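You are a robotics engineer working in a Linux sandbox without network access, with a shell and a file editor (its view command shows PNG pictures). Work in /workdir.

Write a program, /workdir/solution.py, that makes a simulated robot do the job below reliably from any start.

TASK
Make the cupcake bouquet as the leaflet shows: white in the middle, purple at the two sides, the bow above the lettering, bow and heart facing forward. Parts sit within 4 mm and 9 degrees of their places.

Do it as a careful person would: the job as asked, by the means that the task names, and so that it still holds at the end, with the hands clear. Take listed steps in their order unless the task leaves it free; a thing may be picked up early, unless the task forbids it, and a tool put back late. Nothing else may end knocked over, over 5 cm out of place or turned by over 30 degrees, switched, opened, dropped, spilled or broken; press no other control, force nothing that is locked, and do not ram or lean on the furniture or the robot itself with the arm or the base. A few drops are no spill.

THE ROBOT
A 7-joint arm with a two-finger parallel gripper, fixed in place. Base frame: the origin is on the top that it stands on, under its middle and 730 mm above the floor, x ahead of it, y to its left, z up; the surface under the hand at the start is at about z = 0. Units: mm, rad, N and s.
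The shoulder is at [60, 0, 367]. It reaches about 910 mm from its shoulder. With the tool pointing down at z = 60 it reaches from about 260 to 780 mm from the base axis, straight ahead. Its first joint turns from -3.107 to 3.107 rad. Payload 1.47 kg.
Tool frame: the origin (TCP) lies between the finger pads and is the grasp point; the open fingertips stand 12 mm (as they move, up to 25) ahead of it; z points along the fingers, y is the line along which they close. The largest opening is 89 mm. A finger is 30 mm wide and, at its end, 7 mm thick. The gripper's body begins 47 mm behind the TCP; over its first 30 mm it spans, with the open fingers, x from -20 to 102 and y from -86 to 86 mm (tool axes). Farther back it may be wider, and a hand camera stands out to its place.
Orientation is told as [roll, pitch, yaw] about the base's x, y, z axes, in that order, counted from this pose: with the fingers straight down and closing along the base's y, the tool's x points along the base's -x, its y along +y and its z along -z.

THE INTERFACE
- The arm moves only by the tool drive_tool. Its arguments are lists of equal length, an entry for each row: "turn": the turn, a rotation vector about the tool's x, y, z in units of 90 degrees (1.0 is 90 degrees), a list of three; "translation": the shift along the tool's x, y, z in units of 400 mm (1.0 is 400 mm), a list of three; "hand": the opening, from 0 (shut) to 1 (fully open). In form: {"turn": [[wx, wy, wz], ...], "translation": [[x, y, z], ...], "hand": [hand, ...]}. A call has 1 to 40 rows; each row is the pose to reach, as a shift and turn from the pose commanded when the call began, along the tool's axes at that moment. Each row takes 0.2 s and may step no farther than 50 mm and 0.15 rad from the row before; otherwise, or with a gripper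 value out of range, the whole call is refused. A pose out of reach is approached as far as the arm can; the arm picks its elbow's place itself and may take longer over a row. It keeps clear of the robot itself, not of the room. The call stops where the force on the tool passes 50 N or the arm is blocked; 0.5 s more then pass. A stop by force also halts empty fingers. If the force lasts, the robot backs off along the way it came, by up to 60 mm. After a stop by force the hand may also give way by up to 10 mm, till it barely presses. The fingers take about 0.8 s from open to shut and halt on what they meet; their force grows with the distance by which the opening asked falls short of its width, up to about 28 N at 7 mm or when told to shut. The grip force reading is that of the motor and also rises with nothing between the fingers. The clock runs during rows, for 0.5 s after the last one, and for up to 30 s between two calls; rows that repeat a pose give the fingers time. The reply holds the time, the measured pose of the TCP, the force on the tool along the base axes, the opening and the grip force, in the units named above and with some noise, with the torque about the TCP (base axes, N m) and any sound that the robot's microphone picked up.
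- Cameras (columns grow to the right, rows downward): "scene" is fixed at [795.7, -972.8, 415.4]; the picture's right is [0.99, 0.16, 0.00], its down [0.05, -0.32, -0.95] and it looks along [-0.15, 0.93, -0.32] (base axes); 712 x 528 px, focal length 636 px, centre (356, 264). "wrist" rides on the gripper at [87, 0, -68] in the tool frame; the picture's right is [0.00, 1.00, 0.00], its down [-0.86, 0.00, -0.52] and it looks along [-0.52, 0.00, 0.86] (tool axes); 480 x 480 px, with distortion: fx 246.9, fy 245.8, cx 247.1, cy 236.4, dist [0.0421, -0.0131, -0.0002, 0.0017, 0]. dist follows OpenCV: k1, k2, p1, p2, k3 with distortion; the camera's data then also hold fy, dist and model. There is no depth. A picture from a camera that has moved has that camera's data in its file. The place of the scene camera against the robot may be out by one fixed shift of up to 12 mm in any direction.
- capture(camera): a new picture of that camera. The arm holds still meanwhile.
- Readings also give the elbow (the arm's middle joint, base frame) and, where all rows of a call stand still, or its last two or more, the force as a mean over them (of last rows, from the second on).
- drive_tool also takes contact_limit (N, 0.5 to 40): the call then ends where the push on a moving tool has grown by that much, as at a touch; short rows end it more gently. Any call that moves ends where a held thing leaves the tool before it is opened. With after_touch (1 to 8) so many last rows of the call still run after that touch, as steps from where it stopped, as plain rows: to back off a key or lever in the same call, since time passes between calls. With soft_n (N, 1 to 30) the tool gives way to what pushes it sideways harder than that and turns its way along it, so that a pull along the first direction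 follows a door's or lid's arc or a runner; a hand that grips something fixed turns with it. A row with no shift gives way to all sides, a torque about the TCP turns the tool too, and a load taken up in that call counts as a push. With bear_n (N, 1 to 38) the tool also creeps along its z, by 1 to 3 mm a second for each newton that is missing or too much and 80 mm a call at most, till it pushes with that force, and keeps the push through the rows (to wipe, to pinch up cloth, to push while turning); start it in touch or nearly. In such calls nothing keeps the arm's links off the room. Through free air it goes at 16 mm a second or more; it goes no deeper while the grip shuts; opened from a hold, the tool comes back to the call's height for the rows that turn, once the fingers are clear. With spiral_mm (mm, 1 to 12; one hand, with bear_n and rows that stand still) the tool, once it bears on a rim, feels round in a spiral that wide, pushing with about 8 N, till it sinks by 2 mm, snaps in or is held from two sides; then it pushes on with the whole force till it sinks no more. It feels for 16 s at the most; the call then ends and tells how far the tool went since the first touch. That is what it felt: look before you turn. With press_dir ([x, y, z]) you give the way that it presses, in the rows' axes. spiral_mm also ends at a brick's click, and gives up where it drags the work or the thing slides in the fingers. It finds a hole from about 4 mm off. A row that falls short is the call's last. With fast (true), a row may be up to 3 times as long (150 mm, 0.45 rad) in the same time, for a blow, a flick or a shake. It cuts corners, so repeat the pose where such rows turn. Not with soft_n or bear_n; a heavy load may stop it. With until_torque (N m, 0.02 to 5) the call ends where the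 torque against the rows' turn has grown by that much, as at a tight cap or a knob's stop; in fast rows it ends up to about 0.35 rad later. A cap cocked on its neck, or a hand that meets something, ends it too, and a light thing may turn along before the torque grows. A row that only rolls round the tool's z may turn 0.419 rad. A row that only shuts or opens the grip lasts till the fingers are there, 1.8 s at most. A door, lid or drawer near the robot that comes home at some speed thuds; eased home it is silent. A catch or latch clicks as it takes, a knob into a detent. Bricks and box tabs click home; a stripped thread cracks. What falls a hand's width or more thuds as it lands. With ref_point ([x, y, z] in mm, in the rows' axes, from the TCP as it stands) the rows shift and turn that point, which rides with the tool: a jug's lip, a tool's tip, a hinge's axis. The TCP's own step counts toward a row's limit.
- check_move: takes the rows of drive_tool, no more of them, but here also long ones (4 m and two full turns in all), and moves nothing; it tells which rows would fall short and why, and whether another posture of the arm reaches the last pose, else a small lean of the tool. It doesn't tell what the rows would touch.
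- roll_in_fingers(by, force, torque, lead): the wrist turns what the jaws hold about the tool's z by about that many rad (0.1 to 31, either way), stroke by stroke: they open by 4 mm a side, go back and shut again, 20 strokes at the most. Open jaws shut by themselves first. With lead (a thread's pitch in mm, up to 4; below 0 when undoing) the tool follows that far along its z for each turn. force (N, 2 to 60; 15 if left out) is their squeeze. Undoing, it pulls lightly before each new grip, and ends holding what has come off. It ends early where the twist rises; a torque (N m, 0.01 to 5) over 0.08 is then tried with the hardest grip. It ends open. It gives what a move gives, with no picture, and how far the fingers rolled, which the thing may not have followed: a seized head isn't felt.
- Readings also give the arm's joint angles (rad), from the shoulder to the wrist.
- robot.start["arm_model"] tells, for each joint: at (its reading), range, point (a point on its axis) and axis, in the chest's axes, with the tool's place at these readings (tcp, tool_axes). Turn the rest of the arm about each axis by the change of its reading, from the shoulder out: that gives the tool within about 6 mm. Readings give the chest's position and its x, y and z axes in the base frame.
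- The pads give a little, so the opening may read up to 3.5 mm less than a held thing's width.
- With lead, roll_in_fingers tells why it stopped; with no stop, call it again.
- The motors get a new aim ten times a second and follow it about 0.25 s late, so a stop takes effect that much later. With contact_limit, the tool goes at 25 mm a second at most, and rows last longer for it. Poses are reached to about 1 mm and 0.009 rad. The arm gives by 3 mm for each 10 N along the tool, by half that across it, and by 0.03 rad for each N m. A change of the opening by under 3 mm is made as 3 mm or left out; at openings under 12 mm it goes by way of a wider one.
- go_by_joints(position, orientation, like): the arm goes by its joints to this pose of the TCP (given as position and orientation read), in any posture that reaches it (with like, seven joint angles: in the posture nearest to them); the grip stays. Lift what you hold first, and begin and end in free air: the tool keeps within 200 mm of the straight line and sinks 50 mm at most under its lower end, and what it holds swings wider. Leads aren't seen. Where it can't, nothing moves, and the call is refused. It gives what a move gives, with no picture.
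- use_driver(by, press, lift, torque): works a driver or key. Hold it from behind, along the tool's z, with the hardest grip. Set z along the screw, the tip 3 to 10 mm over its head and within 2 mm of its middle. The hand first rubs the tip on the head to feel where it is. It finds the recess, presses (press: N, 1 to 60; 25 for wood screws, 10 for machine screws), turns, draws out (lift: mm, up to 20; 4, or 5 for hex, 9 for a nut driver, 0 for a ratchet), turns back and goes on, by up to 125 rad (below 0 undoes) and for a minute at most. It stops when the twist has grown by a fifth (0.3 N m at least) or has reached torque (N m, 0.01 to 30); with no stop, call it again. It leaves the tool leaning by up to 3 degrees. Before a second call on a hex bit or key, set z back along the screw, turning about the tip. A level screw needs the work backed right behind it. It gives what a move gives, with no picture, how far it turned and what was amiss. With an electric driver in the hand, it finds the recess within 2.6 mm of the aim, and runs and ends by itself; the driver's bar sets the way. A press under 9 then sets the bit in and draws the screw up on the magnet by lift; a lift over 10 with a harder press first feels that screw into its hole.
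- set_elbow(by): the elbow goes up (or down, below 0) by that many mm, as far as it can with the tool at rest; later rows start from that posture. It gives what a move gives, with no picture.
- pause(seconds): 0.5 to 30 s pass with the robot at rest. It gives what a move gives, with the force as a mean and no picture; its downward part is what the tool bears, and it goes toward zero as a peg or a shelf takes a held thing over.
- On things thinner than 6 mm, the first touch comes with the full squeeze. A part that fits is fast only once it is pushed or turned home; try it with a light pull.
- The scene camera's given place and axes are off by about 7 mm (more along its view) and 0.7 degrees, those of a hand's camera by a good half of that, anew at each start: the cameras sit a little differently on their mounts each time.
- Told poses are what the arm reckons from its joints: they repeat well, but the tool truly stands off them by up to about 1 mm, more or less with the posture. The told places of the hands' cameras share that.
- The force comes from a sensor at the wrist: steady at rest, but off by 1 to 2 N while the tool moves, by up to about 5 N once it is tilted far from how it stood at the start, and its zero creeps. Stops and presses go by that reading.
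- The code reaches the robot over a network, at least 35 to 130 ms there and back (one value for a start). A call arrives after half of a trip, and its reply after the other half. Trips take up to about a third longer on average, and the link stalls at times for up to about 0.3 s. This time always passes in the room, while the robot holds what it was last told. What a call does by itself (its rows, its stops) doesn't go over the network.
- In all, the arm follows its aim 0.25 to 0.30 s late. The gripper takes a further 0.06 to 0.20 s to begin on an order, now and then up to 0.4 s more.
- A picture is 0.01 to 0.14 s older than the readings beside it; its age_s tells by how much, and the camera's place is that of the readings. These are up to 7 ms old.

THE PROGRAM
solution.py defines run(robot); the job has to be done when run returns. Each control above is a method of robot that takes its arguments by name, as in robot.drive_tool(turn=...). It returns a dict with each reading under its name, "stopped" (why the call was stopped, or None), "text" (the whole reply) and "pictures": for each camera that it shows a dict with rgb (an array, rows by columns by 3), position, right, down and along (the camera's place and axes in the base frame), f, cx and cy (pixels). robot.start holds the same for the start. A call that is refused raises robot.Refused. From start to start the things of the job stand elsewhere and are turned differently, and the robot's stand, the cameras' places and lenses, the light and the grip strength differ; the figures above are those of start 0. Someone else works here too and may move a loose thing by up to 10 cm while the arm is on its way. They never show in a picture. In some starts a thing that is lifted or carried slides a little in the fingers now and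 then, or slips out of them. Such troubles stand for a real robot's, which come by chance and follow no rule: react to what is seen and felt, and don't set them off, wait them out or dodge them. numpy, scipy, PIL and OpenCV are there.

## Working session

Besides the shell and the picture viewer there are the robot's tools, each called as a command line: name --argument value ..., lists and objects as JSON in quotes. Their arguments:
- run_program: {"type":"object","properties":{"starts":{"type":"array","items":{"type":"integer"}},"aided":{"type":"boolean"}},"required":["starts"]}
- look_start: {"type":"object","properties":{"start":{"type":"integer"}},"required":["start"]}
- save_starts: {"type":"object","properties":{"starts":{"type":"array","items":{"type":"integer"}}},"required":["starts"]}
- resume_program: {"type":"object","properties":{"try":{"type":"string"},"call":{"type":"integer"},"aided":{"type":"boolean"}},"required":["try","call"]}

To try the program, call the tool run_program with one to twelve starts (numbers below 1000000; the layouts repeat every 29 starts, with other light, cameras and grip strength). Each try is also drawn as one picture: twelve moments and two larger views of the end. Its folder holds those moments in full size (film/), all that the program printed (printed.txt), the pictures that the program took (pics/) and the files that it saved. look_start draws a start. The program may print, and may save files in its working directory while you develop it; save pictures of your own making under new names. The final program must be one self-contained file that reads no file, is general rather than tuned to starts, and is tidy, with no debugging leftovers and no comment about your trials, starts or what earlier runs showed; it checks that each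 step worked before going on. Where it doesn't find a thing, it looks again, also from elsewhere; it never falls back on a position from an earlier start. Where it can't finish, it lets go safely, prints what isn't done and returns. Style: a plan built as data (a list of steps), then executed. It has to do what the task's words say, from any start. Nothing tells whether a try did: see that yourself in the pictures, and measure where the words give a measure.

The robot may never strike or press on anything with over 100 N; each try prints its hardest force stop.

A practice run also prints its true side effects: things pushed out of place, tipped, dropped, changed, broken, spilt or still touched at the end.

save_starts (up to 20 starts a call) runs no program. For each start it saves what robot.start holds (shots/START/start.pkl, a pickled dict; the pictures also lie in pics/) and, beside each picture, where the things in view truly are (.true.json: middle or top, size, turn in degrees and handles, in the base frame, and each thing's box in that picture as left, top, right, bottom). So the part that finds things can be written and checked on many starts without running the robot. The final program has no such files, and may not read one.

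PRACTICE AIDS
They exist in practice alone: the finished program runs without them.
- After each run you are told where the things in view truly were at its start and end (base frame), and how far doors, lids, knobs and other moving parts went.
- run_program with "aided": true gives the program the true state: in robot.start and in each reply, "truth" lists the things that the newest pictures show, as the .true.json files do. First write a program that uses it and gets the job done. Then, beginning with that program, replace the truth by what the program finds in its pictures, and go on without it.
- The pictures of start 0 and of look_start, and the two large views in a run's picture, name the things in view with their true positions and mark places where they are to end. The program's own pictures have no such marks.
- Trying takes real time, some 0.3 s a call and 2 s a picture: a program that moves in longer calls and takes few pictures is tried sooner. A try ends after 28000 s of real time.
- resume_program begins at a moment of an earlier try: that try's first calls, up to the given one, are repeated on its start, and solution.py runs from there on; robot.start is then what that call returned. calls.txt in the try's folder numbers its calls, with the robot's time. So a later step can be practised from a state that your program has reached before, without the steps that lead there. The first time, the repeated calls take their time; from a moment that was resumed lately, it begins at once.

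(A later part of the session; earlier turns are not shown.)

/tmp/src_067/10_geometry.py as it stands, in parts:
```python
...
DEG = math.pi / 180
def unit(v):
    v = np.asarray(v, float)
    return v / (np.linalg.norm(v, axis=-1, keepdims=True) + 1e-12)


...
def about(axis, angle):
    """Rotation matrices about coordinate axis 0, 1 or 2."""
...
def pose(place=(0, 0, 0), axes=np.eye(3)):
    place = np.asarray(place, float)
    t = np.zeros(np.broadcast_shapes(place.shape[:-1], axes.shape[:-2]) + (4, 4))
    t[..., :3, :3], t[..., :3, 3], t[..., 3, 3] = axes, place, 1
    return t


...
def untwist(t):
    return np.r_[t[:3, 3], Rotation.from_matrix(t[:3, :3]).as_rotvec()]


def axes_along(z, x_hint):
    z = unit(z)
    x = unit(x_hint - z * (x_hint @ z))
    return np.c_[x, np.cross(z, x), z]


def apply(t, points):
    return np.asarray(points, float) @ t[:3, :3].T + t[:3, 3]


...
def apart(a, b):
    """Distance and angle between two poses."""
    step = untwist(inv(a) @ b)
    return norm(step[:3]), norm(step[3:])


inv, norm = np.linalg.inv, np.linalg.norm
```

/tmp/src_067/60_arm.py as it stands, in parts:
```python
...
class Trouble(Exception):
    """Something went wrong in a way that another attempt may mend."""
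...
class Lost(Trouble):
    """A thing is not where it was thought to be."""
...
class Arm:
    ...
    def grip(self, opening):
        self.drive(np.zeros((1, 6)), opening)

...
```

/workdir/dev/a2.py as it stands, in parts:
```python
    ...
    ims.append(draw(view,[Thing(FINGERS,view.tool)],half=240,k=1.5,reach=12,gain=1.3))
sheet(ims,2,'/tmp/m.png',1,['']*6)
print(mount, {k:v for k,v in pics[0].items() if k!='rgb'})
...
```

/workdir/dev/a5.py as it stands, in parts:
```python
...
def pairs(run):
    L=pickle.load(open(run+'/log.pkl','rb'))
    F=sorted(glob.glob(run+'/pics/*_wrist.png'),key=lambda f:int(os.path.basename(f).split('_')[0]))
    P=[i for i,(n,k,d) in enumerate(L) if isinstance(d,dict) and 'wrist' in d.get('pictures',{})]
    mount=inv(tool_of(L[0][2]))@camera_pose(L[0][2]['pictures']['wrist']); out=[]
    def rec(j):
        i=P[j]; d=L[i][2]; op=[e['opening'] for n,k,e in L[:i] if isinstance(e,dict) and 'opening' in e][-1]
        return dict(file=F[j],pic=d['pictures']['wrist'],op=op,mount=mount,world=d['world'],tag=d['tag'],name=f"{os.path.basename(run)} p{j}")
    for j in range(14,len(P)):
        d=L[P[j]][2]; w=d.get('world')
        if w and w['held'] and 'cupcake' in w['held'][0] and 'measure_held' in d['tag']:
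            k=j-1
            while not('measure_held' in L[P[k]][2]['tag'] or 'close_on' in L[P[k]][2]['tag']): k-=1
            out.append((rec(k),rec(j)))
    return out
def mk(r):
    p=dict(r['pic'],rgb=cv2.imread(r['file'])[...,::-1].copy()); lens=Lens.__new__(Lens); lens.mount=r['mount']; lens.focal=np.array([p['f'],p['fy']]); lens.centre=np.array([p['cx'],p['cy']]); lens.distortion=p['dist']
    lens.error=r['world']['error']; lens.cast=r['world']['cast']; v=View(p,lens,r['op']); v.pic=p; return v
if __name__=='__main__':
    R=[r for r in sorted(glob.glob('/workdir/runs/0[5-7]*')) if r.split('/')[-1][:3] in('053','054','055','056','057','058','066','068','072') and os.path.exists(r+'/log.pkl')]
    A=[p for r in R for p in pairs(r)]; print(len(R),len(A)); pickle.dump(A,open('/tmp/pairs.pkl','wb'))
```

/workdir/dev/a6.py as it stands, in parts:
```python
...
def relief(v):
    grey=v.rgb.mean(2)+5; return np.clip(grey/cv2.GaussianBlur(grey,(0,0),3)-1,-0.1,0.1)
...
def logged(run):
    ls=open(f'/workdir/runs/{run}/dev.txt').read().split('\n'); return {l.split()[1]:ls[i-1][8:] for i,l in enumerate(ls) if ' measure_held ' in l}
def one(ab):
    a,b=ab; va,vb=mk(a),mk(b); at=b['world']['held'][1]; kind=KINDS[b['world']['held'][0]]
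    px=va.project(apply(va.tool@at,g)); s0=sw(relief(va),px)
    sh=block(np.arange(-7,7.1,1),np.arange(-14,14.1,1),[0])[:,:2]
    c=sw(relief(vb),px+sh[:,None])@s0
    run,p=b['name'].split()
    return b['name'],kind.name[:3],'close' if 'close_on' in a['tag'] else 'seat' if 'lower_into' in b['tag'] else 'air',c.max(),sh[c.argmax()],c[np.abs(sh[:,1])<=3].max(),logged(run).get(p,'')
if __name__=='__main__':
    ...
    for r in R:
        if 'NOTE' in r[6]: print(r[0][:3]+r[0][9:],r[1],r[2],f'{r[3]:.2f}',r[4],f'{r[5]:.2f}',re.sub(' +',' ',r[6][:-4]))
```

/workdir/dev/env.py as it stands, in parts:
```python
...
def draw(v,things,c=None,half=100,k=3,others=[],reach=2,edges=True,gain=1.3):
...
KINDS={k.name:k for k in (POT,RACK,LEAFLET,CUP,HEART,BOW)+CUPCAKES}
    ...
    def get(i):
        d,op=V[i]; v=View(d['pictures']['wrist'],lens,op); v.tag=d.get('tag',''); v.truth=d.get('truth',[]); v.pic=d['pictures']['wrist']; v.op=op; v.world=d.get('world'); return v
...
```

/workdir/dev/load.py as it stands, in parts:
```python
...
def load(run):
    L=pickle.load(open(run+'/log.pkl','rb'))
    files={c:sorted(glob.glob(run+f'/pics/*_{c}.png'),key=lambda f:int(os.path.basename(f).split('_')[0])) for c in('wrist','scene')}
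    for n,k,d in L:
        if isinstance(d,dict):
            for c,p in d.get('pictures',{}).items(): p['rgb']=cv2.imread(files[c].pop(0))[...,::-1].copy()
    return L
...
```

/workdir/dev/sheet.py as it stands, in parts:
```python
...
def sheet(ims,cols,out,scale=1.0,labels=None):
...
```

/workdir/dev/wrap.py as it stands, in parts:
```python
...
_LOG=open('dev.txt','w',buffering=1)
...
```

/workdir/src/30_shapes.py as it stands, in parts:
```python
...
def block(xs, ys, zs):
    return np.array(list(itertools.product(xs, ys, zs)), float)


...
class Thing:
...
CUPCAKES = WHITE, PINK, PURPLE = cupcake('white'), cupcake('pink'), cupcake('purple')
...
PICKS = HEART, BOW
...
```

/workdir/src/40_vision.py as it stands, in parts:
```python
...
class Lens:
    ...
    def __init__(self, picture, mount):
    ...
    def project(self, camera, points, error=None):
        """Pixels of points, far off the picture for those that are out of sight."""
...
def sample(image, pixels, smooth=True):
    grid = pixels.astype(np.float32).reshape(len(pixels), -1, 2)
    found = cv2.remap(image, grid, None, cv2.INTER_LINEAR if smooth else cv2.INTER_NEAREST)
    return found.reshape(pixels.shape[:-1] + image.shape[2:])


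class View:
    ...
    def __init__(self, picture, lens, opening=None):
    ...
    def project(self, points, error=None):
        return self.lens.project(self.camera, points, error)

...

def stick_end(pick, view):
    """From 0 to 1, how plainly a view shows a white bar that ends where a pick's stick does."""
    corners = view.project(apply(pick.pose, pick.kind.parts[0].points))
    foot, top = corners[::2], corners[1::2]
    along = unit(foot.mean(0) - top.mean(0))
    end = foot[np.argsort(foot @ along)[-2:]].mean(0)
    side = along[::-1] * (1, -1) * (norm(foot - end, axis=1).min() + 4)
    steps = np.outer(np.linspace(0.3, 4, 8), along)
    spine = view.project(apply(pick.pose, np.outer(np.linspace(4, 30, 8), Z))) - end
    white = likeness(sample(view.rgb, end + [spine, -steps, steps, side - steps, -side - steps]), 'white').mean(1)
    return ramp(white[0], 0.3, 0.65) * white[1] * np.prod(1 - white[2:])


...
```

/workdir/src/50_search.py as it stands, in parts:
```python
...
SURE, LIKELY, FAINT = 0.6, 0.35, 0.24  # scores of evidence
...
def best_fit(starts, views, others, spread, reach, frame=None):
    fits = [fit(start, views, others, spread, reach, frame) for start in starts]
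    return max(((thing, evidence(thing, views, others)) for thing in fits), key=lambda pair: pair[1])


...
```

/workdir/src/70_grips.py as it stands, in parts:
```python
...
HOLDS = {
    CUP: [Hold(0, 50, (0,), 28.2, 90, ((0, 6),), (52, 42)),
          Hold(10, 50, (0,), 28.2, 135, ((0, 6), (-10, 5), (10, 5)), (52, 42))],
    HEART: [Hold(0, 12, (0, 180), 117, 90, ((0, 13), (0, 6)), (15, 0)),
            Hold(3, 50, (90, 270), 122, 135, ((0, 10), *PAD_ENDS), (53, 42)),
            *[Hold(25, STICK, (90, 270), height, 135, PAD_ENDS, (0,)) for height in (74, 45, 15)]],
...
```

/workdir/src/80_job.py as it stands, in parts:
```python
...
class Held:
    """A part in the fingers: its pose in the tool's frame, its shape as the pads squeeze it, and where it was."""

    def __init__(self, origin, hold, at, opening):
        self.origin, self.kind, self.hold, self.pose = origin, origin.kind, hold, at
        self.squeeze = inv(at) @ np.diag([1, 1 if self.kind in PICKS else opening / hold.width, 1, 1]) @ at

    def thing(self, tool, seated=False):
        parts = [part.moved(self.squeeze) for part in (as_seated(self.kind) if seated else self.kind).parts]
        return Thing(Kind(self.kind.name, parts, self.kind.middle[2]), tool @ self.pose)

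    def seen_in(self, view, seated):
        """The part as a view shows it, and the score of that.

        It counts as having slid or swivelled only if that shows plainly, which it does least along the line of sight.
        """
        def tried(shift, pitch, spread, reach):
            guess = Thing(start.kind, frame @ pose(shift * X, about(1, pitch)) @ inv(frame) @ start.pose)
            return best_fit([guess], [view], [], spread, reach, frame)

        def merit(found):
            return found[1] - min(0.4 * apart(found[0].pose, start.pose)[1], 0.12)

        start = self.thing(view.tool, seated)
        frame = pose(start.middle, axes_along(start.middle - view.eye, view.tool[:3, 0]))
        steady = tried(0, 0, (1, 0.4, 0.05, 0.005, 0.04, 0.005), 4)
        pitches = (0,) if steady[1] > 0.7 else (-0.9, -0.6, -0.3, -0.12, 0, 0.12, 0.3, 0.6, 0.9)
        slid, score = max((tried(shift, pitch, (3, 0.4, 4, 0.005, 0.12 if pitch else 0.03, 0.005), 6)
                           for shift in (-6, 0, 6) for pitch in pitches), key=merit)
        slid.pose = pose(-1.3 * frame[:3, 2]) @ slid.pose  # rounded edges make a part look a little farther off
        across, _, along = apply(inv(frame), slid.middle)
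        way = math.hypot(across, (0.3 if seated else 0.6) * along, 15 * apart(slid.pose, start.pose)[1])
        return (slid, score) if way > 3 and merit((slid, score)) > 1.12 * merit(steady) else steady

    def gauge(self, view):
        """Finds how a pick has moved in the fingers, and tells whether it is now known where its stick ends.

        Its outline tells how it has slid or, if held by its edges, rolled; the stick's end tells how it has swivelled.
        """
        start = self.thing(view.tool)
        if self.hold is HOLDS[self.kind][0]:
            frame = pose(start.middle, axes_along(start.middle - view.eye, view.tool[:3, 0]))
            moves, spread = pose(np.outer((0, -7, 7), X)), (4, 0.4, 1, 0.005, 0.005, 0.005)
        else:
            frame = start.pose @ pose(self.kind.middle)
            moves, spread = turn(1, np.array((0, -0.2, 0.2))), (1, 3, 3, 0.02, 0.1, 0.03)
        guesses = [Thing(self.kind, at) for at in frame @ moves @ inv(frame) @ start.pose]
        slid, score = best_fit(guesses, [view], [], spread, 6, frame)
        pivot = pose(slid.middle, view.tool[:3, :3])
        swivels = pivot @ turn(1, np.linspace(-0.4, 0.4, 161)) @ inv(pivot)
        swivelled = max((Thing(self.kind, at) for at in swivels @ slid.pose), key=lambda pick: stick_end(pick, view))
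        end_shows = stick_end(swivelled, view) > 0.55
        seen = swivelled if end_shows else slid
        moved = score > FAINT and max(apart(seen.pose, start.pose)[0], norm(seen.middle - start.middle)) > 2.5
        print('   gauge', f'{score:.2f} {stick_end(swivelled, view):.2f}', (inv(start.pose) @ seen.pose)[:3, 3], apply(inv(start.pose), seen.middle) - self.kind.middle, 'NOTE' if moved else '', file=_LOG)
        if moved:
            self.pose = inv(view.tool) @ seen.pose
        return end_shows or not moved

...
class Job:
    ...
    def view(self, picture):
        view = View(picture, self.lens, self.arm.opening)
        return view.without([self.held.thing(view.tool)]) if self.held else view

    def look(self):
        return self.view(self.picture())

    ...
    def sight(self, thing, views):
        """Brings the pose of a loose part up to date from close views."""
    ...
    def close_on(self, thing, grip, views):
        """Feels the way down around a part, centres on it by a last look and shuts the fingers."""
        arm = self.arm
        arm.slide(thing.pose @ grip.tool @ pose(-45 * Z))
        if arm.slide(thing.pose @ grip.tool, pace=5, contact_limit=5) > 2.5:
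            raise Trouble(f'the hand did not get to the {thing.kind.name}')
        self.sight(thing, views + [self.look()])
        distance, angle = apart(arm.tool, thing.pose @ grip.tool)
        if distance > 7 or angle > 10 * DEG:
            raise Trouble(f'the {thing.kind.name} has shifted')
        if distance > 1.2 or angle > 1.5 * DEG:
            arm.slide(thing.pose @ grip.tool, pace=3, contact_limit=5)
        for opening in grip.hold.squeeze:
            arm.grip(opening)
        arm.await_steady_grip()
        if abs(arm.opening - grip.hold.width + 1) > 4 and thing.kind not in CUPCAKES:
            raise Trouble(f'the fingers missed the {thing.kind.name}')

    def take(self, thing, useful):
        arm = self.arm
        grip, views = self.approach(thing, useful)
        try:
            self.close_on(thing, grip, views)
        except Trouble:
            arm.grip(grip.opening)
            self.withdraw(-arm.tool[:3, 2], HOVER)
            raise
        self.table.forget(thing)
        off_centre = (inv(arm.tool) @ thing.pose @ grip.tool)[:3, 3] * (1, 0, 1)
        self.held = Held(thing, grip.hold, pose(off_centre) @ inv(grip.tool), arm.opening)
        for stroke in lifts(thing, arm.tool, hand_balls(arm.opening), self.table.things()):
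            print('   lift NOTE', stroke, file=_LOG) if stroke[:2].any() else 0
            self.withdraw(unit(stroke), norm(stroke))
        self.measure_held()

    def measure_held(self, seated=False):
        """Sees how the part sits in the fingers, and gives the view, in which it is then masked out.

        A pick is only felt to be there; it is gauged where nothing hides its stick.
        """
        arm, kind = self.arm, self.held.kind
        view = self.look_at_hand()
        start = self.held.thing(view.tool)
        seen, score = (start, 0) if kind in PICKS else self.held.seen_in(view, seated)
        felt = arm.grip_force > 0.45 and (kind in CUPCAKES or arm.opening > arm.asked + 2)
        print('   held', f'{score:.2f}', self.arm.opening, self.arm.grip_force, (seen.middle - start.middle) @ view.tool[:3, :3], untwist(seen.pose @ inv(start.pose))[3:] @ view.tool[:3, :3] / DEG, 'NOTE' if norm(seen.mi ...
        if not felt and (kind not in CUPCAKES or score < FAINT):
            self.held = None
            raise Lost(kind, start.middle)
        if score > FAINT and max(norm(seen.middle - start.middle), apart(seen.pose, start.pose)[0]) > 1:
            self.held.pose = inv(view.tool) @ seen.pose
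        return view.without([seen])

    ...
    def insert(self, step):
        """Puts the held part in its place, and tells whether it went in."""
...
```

```bash
cd /workdir && python3 - <<'EOF'
import sys; sys.path.insert(0,'dev'); import ed
ed.sub('src/40_vision.py','''def stick_end(pick, view):''','''def relief(view, pixels):
    """The fine pattern of light and shade at rows of pixels, each as a unit vector."""
    grey = view.rgb.mean(2) + 5
    values = sample(np.clip(grey / cv2.GaussianBlur(grey, (0, 0), 3) - 1, -0.1, 0.1), pixels)
    return unit(values - values.mean(-1, keepdims=True))


def drift(old_view, old_frame, view, frame):
    """How far the pattern about a frame's origin has moved between two views, in its axes; None if it is not found."""
    patch = block(range(-17, 18), range(-17, 18), [0])
    patch = patch[norm(patch, axis=1) < 17.5]
    shifts = block(np.arange(-10, 10.1, 0.4), np.arange(-3, 3.1, 0.5), range(-9, 10, 3))
    pixels, *moved = (view.project(apply(frame, patch + step)) for step in (0, *np.eye(3)))
    match = (relief(view, pixels + np.tensordot(shifts, moved - pixels, 1))
             @ relief(old_view, old_view.project(apply(old_frame, patch))))
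    drift.last = match.max(), shifts[match.argmax()]  # _LOG
    return shifts[match.argmax()] if match.max() > 0.33 else None


def stick_end(pick, view):''')
EOF
cat dev/build.sh; cd dev; cat > a7.py <<'EOF'
from a5 import *
import re
A=pickle.load(open('/tmp/pairs.pkl','rb'))
@functools.cache
def logged(run):
    ls=open(f'/workdir/runs/{run}/dev.txt').read().split('\n'); return {l.split()[1]:ls[i-1][8:] for i,l in enumerate(ls) if ' measure_held ' in l}
def one(ab):
    a,b=ab; va,vb=mk(a),mk(b); at=b['world']['held'][1]; kind=KINDS[b['world']['held'][0]]
    st=Thing(kind,vb.tool@at); frame=pose(st.middle,axes_along(st.middle-vb.eye,vb.tool[:3,0]))@pose(-15*Z)
    drift(va,va.tool@inv(vb.tool)@frame,vb,frame); run,p=b['name'].split()
    return b['name'],kind.name[:3],'close' if 'close_on' in a['tag'] else 'seat' if 'lower_into' in b['tag'] else 'air',*drift.last,logged(run).get(p,'')
if __name__=='__main__':
    def big(s): return s and norm([float(x) for x in s.split('[')[1].split(']')[0].split()])>2.5
    A=[ab for i,ab in enumerate(A) if i%3==0 or big(logged(ab[1]['name'].split()[0]).get(ab[1]['name'].split()[1],''))]
    with mp.Pool(2) as p: R=p.map(one,A,20)
    for ph in('close','air','seat'):
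        c=np.array([r[3] for r in R if r[2]==ph]); print(ph,len(c),np.percentile(c,[1,5,10,25,50]))
    for r in R:
        if r[3]<0.36 or math.hypot(r[4][0],r[4][2]*.4)>1.5: print(r[0][:3]+r[0][9:],r[1],r[2],f'{r[3]:.2f}',r[4],re.sub(' +',' ',r[5][:-4] if big(r[5]) else ''))
EOF
time timeout 200 python3 a7.py
```

```text
#!/bin/sh
cd /workdir
if [ "$1" = final ]; then cat src/*.py | grep -v 'file=_LOG' > solution.py; else cat src/*.py dev/wrap.py > solution.py; fi
python3 -m py_compile solution.py && rm -rf __pycache__; wc -l solution.py
close 205 [0.16 0.44 0.49 0.54 0.6 ]
air 399 [0.39 0.49 0.55 0.7  0.85]
seat 194 [0.25 0.64 0.77 0.88 0.94]
05383 p87 pur close 0.56 [ 0.4 -0.5  6. ] 
05384 p82 pin close 0.61 [0.  0.5 6. ] 0.34 44.4 1.8 [-4.97 -0.63 1.72] [ 0.05 -0.48 -0.01] 
05384 p87 pin seat 0.25 [ 2.8 -1.5  9. ] 0.60 44.0 2.2 [-4.84 0.25 -3.63] [ 0.04 -22.36 -0.18] 
05384 p89 pin seat 0.25 [-5.2 -0.5 -3. ] 0.33 44.0 1.6 [ 0.53 -0. -5.75] [ 0.02 11.96 0.07] 
05385 p110 pin close 0.69 [0.4 0.  6. ] 
05386 p122 whi close 0.13 [-9.6  1.   0. ] 0.00 43.2 0.1 [-3.27 0.02 -5.2 ] [-0. 0. 0.] 
05386 p143 whi close 0.63 [0.4 0.5 9. ] 0.71 44.4 1.9 [-2.47 0.67 3.57] [0.01 8.21 0.07] 
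05391 p118 whi close 0.28 [ 2.8 -2.5 -6. ] 
05392 p97 pin air 0.56 [ 0.8 -1.   6. ] 
05392 p103 pin close 0.49 [1.2 0.  3. ] 
05393 p84 pin close 0.65 [0. 0. 6.] 
05393 p105 pin close 0.60 [-1.2 -0.5  3. ] 
05394 p74 pur close 0.66 [-1.2 -0.5  3. ] 
054126 p98 pin air 0.58 [2.8 0.5 0. ] 0.44 43.9 1.6 [ 1.27 -0.56 3.94] [ 0.03 4.19 -0.06] 
054127 p79 pur close 0.53 [ 0.  -0.5  6. ] 
054136 p82 pin air 0.39 [2.8 1.  6. ] 0.52 43.6 1.3 [-1.41 -0.57 3.73] [ 0.08 -5.73 -0.04] 
054136 p93 pin seat 0.56 [-2. -1.  3.] 
054138 p80 pur close 0.55 [0.4 0.  6. ] 
055145 p78 pur close 0.58 [0.4 1.5 6. ] 
055145 p110 pin close 0.73 [0.4 0.5 6. ] 
055149 p71 pur air 0.46 [4. 1. 3.] 0.51 43.6 1.5 [ 3.46 -0.39 3.17] [ 0.05 -5.85 -0.03] 
055152 p89 pin close 0.61 [-1.6  0.   3. ] 
055156 p123 pin close 0.45 [-0.4  1.5  6. ] 
055167 p122 whi close 0.12 [-3.2  1.5  9. ] 0.16 42.9 0.0 [ 9.41 -0.06 5.38] [ -0. -52.78 0.13] 
056103 p119 whi close 0.36 [-0.4  1.   0. ] 
056104 p77 pur close 0.64 [-0.4 -0.5  6. ] 0.81 44.5 2.1 [-3.82 -0.43 2.66] [ -0.02 -32.76 0.19] 
056104 p91 pur close 0.62 [0.8 0.5 6. ] 
056104 p112 pin close 0.61 [0.4 1.5 6. ] 
056104 p119 pin close 0.64 [ 1.2 -0.5  6. ] 0.64 44.5 2.0 [ 3.77 -0.38 -2.59] [ -0.01 -10.24 0.07] 
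056105 p84 pur close 0.60 [-0.4 -0.5  6. ] 0.75 44.4 2.0 [ 2.38 0.68 -0.55] [ -0.05 -11.5 0.02] 
056105 p99 pin air 0.48 [ 2. -2.  6.] 
056105 p121 whi close 0.61 [-1.2  0.5 -3. ] 
056106 p116 pin close 0.50 [-1.6  0.5  3. ] 
05697 p75 pur close 0.60 [ 0.4 -1.   6. ] 
05697 p90 pin air 0.59 [ 0.8 -0.5  6. ] 
05698 p103 pin close 0.53 [1.2 2.5 3. ] 
05698 p124 pin close 0.36 [ 0.8 -0.5  0. ] 
058114 p107 pin air 0.17 [ 6.  -2.5  0. ] 0.01 43.2 0.0 [-2.34 0. -2.46] [ 0. 0.05 -0. ] 
058114 p116 pin close 0.53 [0.4 0.  6. ] 
058141 p90 pin close 0.67 [ 0.4 -0.5  6. ] 
058141 p105 pin air 0.65 [ 1.2  0.  -3. ] 
058142 p84 pin seat 0.57 [-4.4  0.5  0. ] 0.74 43.2 2.2 [ 2.56 0.19 -4. ] [ 0.01 14.06 0.02] 
058146 p82 pin air 0.31 [0. 0. 0.] 
058148 p81 pur seat 0.54 [-3.6 -0.5  6. ] 0.70 44.3 2.2 [ 2.22 0.01 -3.97] [-0.03 14.83 0.01] 
066183 p81 pin close 0.61 [-1.2  0.   3. ] 
066186 p105 pin close 0.56 [-1.2 -0.5  3. ] 
068192 p70 pur close 0.65 [ 1.2 -0.5  3. ] 0.70 44.5 1.3 [ 2.83 -0.22 -0.31] [ 0.12 -11.41 -0.01] 
068192 p93 pin air 0.48 [ 0.8 -1.   9. ] 
068192 p100 pin close 0.58 [-1.2  0.   3. ] 
068196 p115 whi air 0.60 [ 2.8 -0.5  0. ] 
072199 p106 pur close 0.65 [-0.4  0.   6. ] 
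072199 p125 pin seat 0.24 [ 4. -1. -6.] 0.70 43.7 1.0 [ 4.79 0.35 -7.09] [ -0.01 -12.72 -0.05] 
072199 p127 pin seat 0.65 [-2.8  0.   0. ] 
072199 p129 pin seat 0.33 [ 5.6  0.  -3. ] 0.79 43.7 1.8 [ 7.67 0.28 -6.53] [-0.01 -8.75 0.01] 
072200 p81 pin close 0.58 [ 3.6  0.  -3. ] 
072200 p84 pin seat 0.60 [-4.4  0.   0. ] 
072200 p108 pin close 0.56 [-0.8 -1.   6. ] 
072200 p119 pin close 0.43 [-1.2  1.   3. ] 
072203 p102 pin air 0.61 [1.6 0.5 0. ] 0.45 44.1 1.0 [-1.66 -0.23 4.16] [0.01 0.21 0. ] 
072203 p120 pin close 0.64 [-1.2  0.5  3. ] 
072207 p116 pin air 0.46 [-0.4 -1.5  6. ] 
072214 p127 pin close 0.36 [ 1.2 -1.5  0. ] 
072217 p73 pur seat 0.65 [-4.8  0.   6. ] 0.57 44.1 9.5 [-3.08 0.07 -0.84] [ 0.01 5.03 -0.03] 
072217 p93 pin air 0.68 [ 1.6 -0.5  0. ] 
072223 p81 pin close 0.72 [ 0.8 -1.5  6. ] 0.82 44.5 2.0 [-2.67 -0.57 1.26] [ -0.01 -37.8 0.01] 
072223 p88 pin seat 0.65 [-3.6  0.5  3. ] 0.70 44.0 1.1 [-5.25 -0.07 0.75] [ 0. -0.25 -0. ] 
072223 p131 pin close 0.15 [ 9.6  1.5 -3. ] 0.00 47.2 2.1 [ 4.86 -0.02 3.15] [ 0. -0.01 -0. ] 
072223 p132 pin air 0.40 [-2.  -0.5  3. ] 0.00 43.2 0.1 [-3.24 -0. -5.22] [-0. 0. -0.] 
072223 p142 pin air 0.18 [6.4 1.  0. ] 0.00 43.2 0.0 [-3.25 -0. -5.21] [ 0. -0. -0.] 
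real	0m52.335s
user	1m19.334s
sys	0m19.034s
```

```bash
cd /workdir && python3 - <<'EOF'
import sys; sys.path.insert(0,'dev'); import ed
s=open('src/40_vision.py').read()
a=s.index('def relief('); b=s.index('def stick_end(')
s=s[:a]+'''def drift(old_view, old_frame, view, frame):
    """How far the fine pattern of shade about a frame's origin has moved between two views, in that frame's axes.

    It may also have been squeezed along y. Gives None if the pattern is not found again.
    """
    def pattern(image, pixels):
        values = sample(image, pixels)
        return unit(values - values.mean(-1, keepdims=True))

    def mismatch(move):
        return -pattern(new, pixels + np.tensordot(move, moved - pixels, 1)) @ sought

    greys = (each.rgb.mean(2) + 5 for each in (old_view, view))
    old, new = (np.clip(grey / cv2.GaussianBlur(grey, (0, 0), 3), 0.9, 1.1) for grey in greys)
    patch = block(range(-17, 18), range(-17, 18), [0])
    patch = patch[norm(patch, axis=1) < 17.5]
    sought = pattern(old, old_view.project(apply(old_frame, patch)))
    pixels, *moved = (view.project(apply(frame, patch + step)) for step in (0, *np.eye(3), patch * (0, 0.01, 0)))
    moves = np.array(list(itertools.product(np.arange(-10, 10.1, 0.5), np.arange(-3, 3.1, 0.5), (-6, 0, 6), (0, -6))))
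    simplex = moves[mismatch(moves).argmin()] + np.eye(5, 4) * (0.3, 0.3, 2, 2)
    best = minimize(mismatch, simplex[0], method='Nelder-Mead', options=dict(initial_simplex=simplex, xatol=0.1))
    drift.last = -best.fun, best.x  # file=_LOG
    return best.x[:3] if best.fun < -0.36 else None


'''+s[b:]
open('src/40_vision.py','w').write(s)
EOF
cd dev; time timeout 200 python3 a7.py
```

```text
close 205 [0.17 0.49 0.61 0.7  0.77]
air 399 [0.4  0.51 0.57 0.71 0.85]
seat 194 [0.31 0.73 0.8  0.9  0.94]
05383 p102 pin air 0.67 [-0.81  0.09  3.47  2.35] 
05383 p132 whi seat 0.79 [-1.36  0.07  2.76  2.61] 
05384 p87 pin seat 0.31 [ 2.97 -1.64 13.44  1.18] 0.60 44.0 2.2 [-4.84 0.25 -3.63] [ 0.04 -22.36 -0.18] 
05384 p89 pin seat 0.27 [-4.83 -0.5  -6.71 -6.65] 0.33 44.0 1.6 [ 0.53 -0. -5.75] [ 0.02 11.96 0.07] 
05384 p126 whi close 0.71 [  0.28   0.29  -3.82 -14.25] 
05386 p67 pur close 0.84 [-0.93 -0.48 -4.89 -9.84] 
05386 p122 whi close 0.14 [-10.06   1.06   0.35   1.19] 0.00 43.2 0.1 [-3.27 0.02 -5.2 ] [-0. 0. 0.] 
05386 p144 whi air 0.57 [ 0.01 -0.09  4.75  5.05] 
05387 p113 pin seat 0.75 [ 1.22 -0.01 -3.42 -4.91] 
05389 p83 pur close 0.75 [  0.77   0.04  -4.32 -13.36] 
05389 p104 pin close 0.76 [  0.67   0.99  -4.23 -15.74] 
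05391 p118 whi close 0.33 [  2.72  -1.89  -5.61 -11.99] 
05392 p82 pur close 0.66 [ -0.54  -0.86  -4.28 -12.14] 
05392 p97 pin air 0.57 [ 0.63 -0.86  5.86  1.01] 
05392 p103 pin close 0.74 [  1.75  -0.13  -1.7  -17.41] 
05392 p124 whi close 0.68 [ -0.41  -0.09  -5.09 -14.  ] 
054122 p89 pur close 0.79 [ -0.37  -0.56  -4.14 -12.43] 
054122 p110 pin close 0.75 [  1.2    1.12  -2.58 -17.49] 
054126 p98 pin air 0.60 [ 2.74  0.57 -0.12 -2.03] 0.44 43.9 1.6 [ 1.27 -0.56 3.94] [ 0.03 4.19 -0.06] 
054136 p67 pur close 0.70 [ -0.68  -0.55  -4.03 -11.75] 
054136 p82 pin air 0.41 [2.61 1.18 7.48 3.35] 0.52 43.6 1.3 [-1.41 -0.57 3.73] [ 0.08 -5.73 -0.04] 
054136 p93 pin seat 0.59 [-2.16 -0.73  3.3   3.52] 
054136 p112 whi close 0.66 [-1.1   1.03 -3.57 -9.39] 
055149 p71 pur air 0.54 [ 4.32  1.24  1.67 -5.01] 0.51 43.6 1.5 [ 3.46 -0.39 3.17] [ 0.05 -5.85 -0.03] 
055156 p123 pin close 0.48 [-0.5   1.4   4.81 -2.68] 
055167 p122 whi close 0.13 [-3.32  0.99  6.64  2.15] 0.16 42.9 0.0 [ 9.41 -0.06 5.38] [ -0. -52.78 0.13] 
055171 p137 whi close 0.61 [ -0.86   0.17  -6.23 -13.18] 
055180 p99 pin air 0.42 [-0.7  -0.14 -6.64 -5.1 ] 
056102 p70 pur close 0.85 [  0.51  -0.02  -3.83 -10.81] 
056103 p119 whi close 0.59 [  0.02   1.2   -5.21 -13.16] 
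056105 p99 pin air 0.49 [ 1.97 -1.95  4.96 -0.68] 
056105 p121 whi close 0.69 [-1.09  0.17 -3.25 -7.39] 
05695 p90 pin close 0.65 [  0.2    0.27  -5.   -15.29] 
05697 p90 pin air 0.61 [ 0.85 -0.56  6.92  3.22] 
05698 p135 whi close 0.69 [  0.92   0.14  -3.   -10.83] 
058114 p107 pin air 0.18 [ 5.8  -2.59  0.99  0.92] 0.01 43.2 0.0 [-2.34 0. -2.46] [ 0. 0.05 -0. ] 
058141 p105 pin air 0.69 [ 1.32  0.22 -3.33 -1.55] 
058142 p84 pin seat 0.75 [-4.22  0.25  9.64 10.41] 0.74 43.2 2.2 [ 2.56 0.19 -4. ] [ 0.01 14.06 0.02] 
058142 p115 whi close 0.62 [  1.59  -0.24  -4.1  -11.68] 
058146 p82 pin air 0.32 [ 0.03  0.01 -0.8  -2.22] 
058148 p78 pur close 0.86 [ 1.12  1.37 -3.16 -8.71] 0.62 44.6 1.3 [-1.24 0.2 3.63] [ 0.02 -17.11 -0.07] 
058148 p81 pur seat 0.72 [-3.88 -0.32  9.48  8.33] 0.70 44.3 2.2 [ 2.22 0.01 -3.97] [-0.03 14.83 0.01] 
066181 p82 pin air 0.50 [ 0.42 -0.38  4.43  2.4 ] 
066184 p82 pin air 0.60 [ 0.19 -1.6   4.26  1.  ] 
066184 p109 whi close 0.68 [  1.16   0.34  -3.35 -15.05] 
066186 p105 pin close 0.64 [ -0.4   -0.42  -3.68 -11.8 ] 
068192 p70 pur close 0.84 [  1.54  -0.24  -0.03 -10.22] 0.70 44.5 1.3 [ 2.83 -0.22 -0.31] [ 0.12 -11.41 -0.01] 
068192 p93 pin air 0.51 [ 0.87 -0.27  8.89  5.22] 
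068196 p71 pur seat 0.77 [ 0.96 -0.01 -3.14 -3.51] 
068196 p115 whi air 0.64 [ 3.01 -0.81  1.26 -2.13] 
072199 p125 pin seat 0.25 [ 3.86 -1.07 -4.57  0.82] 0.70 43.7 1.0 [ 4.79 0.35 -7.09] [ -0.01 -12.72 -0.05] 
072199 p127 pin seat 0.75 [-2.76  0.16  5.43  8.08] 
072199 p129 pin seat 0.42 [5.62 0.13 2.34 8.25] 0.79 43.7 1.8 [ 7.67 0.28 -6.53] [-0.01 -8.75 0.01] 
072200 p75 pur air 0.54 [ 0.94 -0.98  4.94  2.75] 
072200 p81 pin close 0.87 [  3.8   -0.01  -5.31 -11.46] 
072200 p84 pin seat 0.72 [-4.03 -0.08  8.73  8.73] 
072203 p102 pin air 0.63 [ 1.73  0.61  0.55 -2.02] 0.45 44.1 1.0 [-1.66 -0.23 4.16] [0.01 0.21 0. ] 
072203 p123 pin seat 0.62 [-0.68  0.9  -5.92 -4.68] 
072205 p83 pur close 0.72 [  1.38   0.13  -3.29 -13.46] 
072205 p104 pin close 0.73 [  1.38   0.62  -5.34 -16.68] 
072214 p127 pin close 0.40 [ 1.57 -1.01 -1.62 -7.2 ] 
072217 p73 pur seat 0.74 [-5.33  0.06 11.62  7.02] 0.57 44.1 9.5 [-3.08 0.07 -0.84] [ 0.01 5.03 -0.03] 
072217 p116 whi close 0.68 [  0.21   0.96  -5.61 -11.89] 
072223 p88 pin seat 0.76 [-3.74  0.23  5.46  7.4 ] 0.70 44.0 1.1 [-5.25 -0.07 0.75] [ 0. -0.25 -0. ] 
072223 p131 pin close 0.16 [ 9.55  2.91  0.36 -5.12] 0.00 47.2 2.1 [ 4.86 -0.02 3.15] [ 0. -0.01 -0. ] 
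072223 p132 pin air 0.41 [-1.94 -0.33  4.71  2.15] 0.00 43.2 0.1 [-3.24 -0. -5.22] [-0. 0. -0.] 
072223 p142 pin air 0.22 [ -4.86   2.11   5.06 -12.46] 0.00 43.2 0.0 [-3.25 -0. -5.21] [ 0. -0. -0.] 
real	0m44.388s
user	1m13.881s
sys	0m10.009s
```

```bash
cd /workdir && python3 - <<'EOF'
import sys; sys.path.insert(0,'dev'); import ed
s=open('src/40_vision.py').read()
a=s.index('def drift('); b=s.index('def stick_end(')
s=s[:a]+'''def drift(old_view, old_frame, view, frame):
    """The shift of the fine pattern of shade about a frame's origin between two views, or None if it is lost.

    It is told along the frame's x and its z, the line of sight. A squeeze or a swivel scales the pattern unevenly,
    so only what its width and height have in common counts as a change of distance.
    """
    def pattern(image, pixels):
        values = sample(image, pixels)
        return unit(values - values.mean(-1, keepdims=True))

    def mismatch(move):
        return -pattern(new, pixels + np.tensordot(move, moved - pixels, 1)) @ sought

    greys = (each.rgb.mean(2) + 5 for each in (old_view, view))
    old, new = (np.clip(grey / cv2.GaussianBlur(grey, (0, 0), 3), 0.9, 1.1) for grey in greys)
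    patch = block(range(-17, 18), range(-17, 18), [0])
    patch = patch[norm(patch, axis=1) < 17.5]
    shrink = -patch / norm(frame[:3, 3] - view.eye)
    sought = pattern(old, old_view.project(apply(old_frame, patch)))
    pixels, *moved = (view.project(apply(frame, patch + step)) for step in (0, X, Y, shrink * X, shrink * Y))
    moves = np.array(list(itertools.product(np.arange(-10, 10.1, 0.6), np.arange(-3, 3.1, 0.6), *[(-7, 0, 7)] * 2)))
    simplex = moves[mismatch(moves).argmin()] + np.eye(5, 4) * (0.3, 0.3, 2, 2)
    best = minimize(mismatch, simplex[0], method='Nelder-Mead', options=dict(initial_simplex=simplex, xatol=0.1))
    print('   drift', f'{-best.fun:.2f}', best.x, file=_LOG)
    return best.x[0] * X + np.median([0, *best.x[2:]]) * Z if best.fun < -0.36 else None


'''+s[b:]
open('src/40_vision.py','w').write(s)
s=open('src/80_job.py').read()
a=s.index('    def seen_in('); b=s.index('    def gauge(')
s=s[:a]+'''    def follow(self, view, seated):
        """Finds how a cup or cupcake has moved in the fingers, and gives the score of how it is then seen.

        An outline alone is easily misread, most of all along the line of sight, so it counts only if it differs
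        plainly. The swirl on a cupcake tells more surely whether and how far it has moved.
        """
        def tried(shift, pitch, spread, reach):
            guess = Thing(start.kind, frame @ pose(shift, about(1, pitch)) @ inv(frame) @ start.pose)
            return best_fit([guess], [view], [], spread, reach, frame)

        def merit(found):
            return found[1] - min(0.4 * apart(found[0].pose, start.pose)[1], 0.12)

        start = self.thing(view.tool, seated)
        frame = pose(start.middle, axes_along(start.middle - view.eye, view.tool[:3, 0]))
        front, (old_view, old_pose) = frame @ pose(-15 * Z), self.sighting
        shift = drift(old_view, old_pose @ inv(start.pose) @ front, view, front) if self.kind in CUPCAKES else None
        seen, score = steady = tried(0 * X, 0, (1, 0.4, 0.05, 0.005, 0.04, 0.005), 4)
        if shift is None:
            pitches = (0,) if score > 0.7 else (-0.9, -0.6, -0.3, -0.12, 0, 0.12, 0.3, 0.6, 0.9)
            slid = max((tried(across * X, pitch, (3, 0.4, 4, 0.005, 0.12 if pitch else 0.03, 0.005), 6)
                        for across in (-6, 0, 6) for pitch in pitches), key=merit)
            slid[0].pose = pose(-1.3 * frame[:3, 2]) @ slid[0].pose  # rounded edges make a part look farther off
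            across, _, along = apply(inv(frame), slid[0].middle)
            way = math.hypot(across, (0.3 if seated else 0.6) * along, 15 * apart(slid[0].pose, start.pose)[1])
            seen, score = slid if way > 3 and merit(slid) > 1.12 * merit(steady) else steady
            moved = score > FAINT and max(norm(seen.middle - start.middle), apart(seen.pose, start.pose)[0]) > 1
        elif moved := norm(shift * (1, 0, 0.35)) > 1.8:
            seen, score = max((tried(shift + 15 * math.sin(pitch) * X, pitch, (0.7, 0.4, 2, 0.005, 0.05, 0.005), 4)
                               for pitch in np.linspace(-0.3, 0.3, 7)), key=merit)
        print('   held', f'{score:.2f}', moved * (seen.middle - start.middle) @ view.tool[:3, :3], moved * untwist(seen.pose @ inv(start.pose))[3:] @ view.tool[:3, :3] / DEG, 'NOTE' if moved and norm(seen.middle - start.middle) > 2.5 * (shift is None) else '', file=_LOG)
        if moved:
            self.pose = inv(view.tool) @ seen.pose
        self.sighting = view, view.tool @ self.pose
        return score

'''+s[b:]
open('src/80_job.py','w').write(s)
ed.sub('src/80_job.py','''    def __init__(self, origin, hold, at, opening):
        self.origin, self.kind, self.hold, self.pose = origin, origin.kind, hold, at
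''','''    def __init__(self, origin, view, hold, at, opening):
        self.origin, self.kind, self.hold, self.pose = origin, origin.kind, hold, at
        self.sighting = view, origin.pose
''','''        start = self.held.thing(view.tool)
        seen, score = (start, 0) if kind in PICKS else self.held.seen_in(view, seated)
''','''        score = 0 if kind in PICKS else self.held.follow(view, seated)
        seen = self.held.thing(view.tool)
''','''            raise Lost(kind, start.middle)
        if score > FAINT and max(norm(seen.middle - start.middle), apart(seen.pose, start.pose)[0]) > 1:
            self.held.pose = inv(view.tool) @ seen.pose
''','''            raise Lost(kind, seen.middle)
''','''        """Feels the way down around a part, centres on it by a last look and shuts the fingers."""
''','''        """Feels the way down around a part, centres on it by a last look, shuts the fingers and gives that view."""
''','''        self.sight(thing, views + [self.look()])
        distance, angle = apart(arm.tool, thing.pose @ grip.tool)
''','''        view = self.look()
        self.sight(thing, views + [view])
        distance, angle = apart(arm.tool, thing.pose @ grip.tool)
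''','''            raise Trouble(f'the fingers missed the {thing.kind.name}')
''','''            raise Trouble(f'the fingers missed the {thing.kind.name}')
        return view
''','''            self.close_on(thing, grip, views)''','''            view = self.close_on(thing, grip, views)''',
'Held(thing, grip.hold,','Held(thing, view, grip.hold,')
s=open('src/80_job.py').read()
s='\n'.join(l for l in s.split('\n') if not l.startswith("        print('   held', f'{score:.2f}', self.arm.opening"))
open('src/80_job.py','w').write(s)
EOF
grep -n "^X\|^Y\|Z = " src/10_geometry.py
cd dev; cat > a8.py <<'EOF'
from a5 import *
import re,io,env
A=pickle.load(open('/tmp/pairs.pkl','rb'))
@functools.cache
def logged(run):
    ls=open(f'/workdir/runs/{run}/dev.txt').read().split('\n'); return {l.split()[1]:ls[i-1][8:] for i,l in enumerate(ls) if ' measure_held ' in l}
def one(ab):
    a,b=ab; va,vb=mk(a),mk(b); at=b['world']['held'][1]; kind=KINDS[b['world']['held'][0]]; env._LOG=io.StringIO()
    h=Held(Thing(kind,va.tool@at),va,HOLDS[kind][0],at,b['op']); seated='lower_into' in b['tag']; h.follow(vb,seated); run,p=b['name'].split()
    t=re.sub(r'\s+',' ',env._LOG.getvalue()); im=None
    if 'NOTE' in t: im=[draw(va,[Thing(kind,va.tool@at)],apply(va.tool,0*Z),85,1.1,edges=False),draw(vb,[h.thing(vb.tool,seated)],apply(vb.tool,0*Z),85,1.1,edges=False)]
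    return b['name'],'close' if 'close_on' in a['tag'] else 'seat' if seated else 'air',t,im
if __name__=='__main__':
    def big(s): return s and norm([float(x) for x in s.split('[')[1].split(']')[0].split()])>2.5
    A=[ab for i,ab in enumerate(A) if i%3==0 or big(logged(ab[1]['name'].split()[0]).get(ab[1]['name'].split()[1],''))]
    with mp.Pool(2) as p: R=p.map(one,A,20)
    R=[r for r in R if r[3]]
    for r in R: print(r[0][:3]+r[0][9:],r[1],r[2])
    sheet([i for r in R for i in r[3]],8,'/tmp/m.png',1,[x for r in R for x in (r[0][9:],r[1])])
EOF
```

```text
23:X, Y, Z = np.eye(3)
```

```bash
cd /workdir/dev; time timeout 300 python3 a8.py
```

```text
05384 p87 seat  drift 0.29 [ 2.84 -0.75 13.05 2.49] held 0.60 [-4.59 0.23 -3.76] [ 0.03 -22.35 -0.18] NOTE 
05384 p89 seat  drift 0.27 [-4.91 -0.57 -7.5 0.37] held 0.34 [ 0.91 0.03 -6.02] [ 0.02 11.6 0.07] NOTE 
05392 p103 close  drift 0.75 [ 1.88 -0.14 -3.15 17.78] held 0.67 [-1.22 -0.37 2.03] [ 0.05 3.96 -0.01] NOTE 
054126 p98 air  drift 0.60 [ 2.75 0.54 -0.15 2.41] held 0.36 [ 2.47 -0.3 3.2 ] [ 0. 6.96 -0.07] NOTE 
054136 p82 air  drift 0.41 [ 2.5 1.09 10.45 5.14] held 0.48 [-3.36 -0.43 5.36] [ 0.08 -5.57 -0.03] NOTE 
054136 p93 seat  drift 0.59 [-2.12 -0.66 4.15 0.59] held 0.31 [-0.19 -0.09 0.59] [0.01 3.62 0.01] NOTE 
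055149 p71 air  drift 0.54 [4.34 1.28 1.71 6.69] held 0.42 [ 1.87 -0.27 4.26] [ 0.01 -2.08 -0.01] NOTE 
056105 p99 air  drift 0.49 [ 2.44 -2.14 4.64 7.89] held 0.77 [-0.98 0.45 3.13] [-0.17 -0.91 0.03] NOTE 
058142 p84 seat  drift 0.75 [-4.13 0.23 9.65 -1.8 ] held 0.70 [ 1.59 0.26 -2.96] [ 0. 13.98 0.02] NOTE 
058148 p81 seat  drift 0.72 [-4.02 -0.17 9.24 0.17] held 0.67 [-0.07 -0.06 -1.87] [-0.02 13.02 0.02] NOTE 
068196 p115 air  drift 0.64 [ 3.21 -0.88 2.5 5.32] held 0.78 [-0.36 0.5 3.81] [-0.14 -1.74 0.02] NOTE 
072199 p125 seat  drift 0.26 [ 4.52 -1.3 7.64 0.13] held 0.71 [ 5.14 0.45 -7.39] [ -0.01 -12.23 -0.05] NOTE 
072199 p127 seat  drift 0.75 [-2.74 0.05 5.93 -1.9 ] held 0.74 [ 1.9 0.14 -2.17] [-0.04 8.61 -0.01] NOTE 
072199 p129 seat  drift 0.42 [ 5.62 0.1 2.56 -5.5 ] held 0.55 [2.5 0.7 2.77] [ 0.04 -3.88 0.03] NOTE 
072200 p81 close  drift 0.87 [ 3.79 0.07 -5.39 6.57] held 0.70 [-0.26 0.18 1.75] [ -0.01 -18.91 -0.04] NOTE 
072200 p84 seat  drift 0.72 [-4.03 -0.23 8.86 -0.37] held 0.72 [-0.22 0.25 -1.65] [-0.02 10.98 -0.03] NOTE 
072217 p73 seat  drift 0.74 [-4.99 -0.36 11.13 3.22] held 0.56 [-4.08 0.06 -0.04] [ 0. 4.84 -0.03] NOTE 
072223 p88 seat  drift 0.76 [-3.92 0.27 5.03 -3.01] held 0.55 [-3.47 -0.14 -2.2 ] [-0. -0.47 -0.01] NOTE 
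real	0m55.367s
user	1m32.834s
sys	0m11.451s
```

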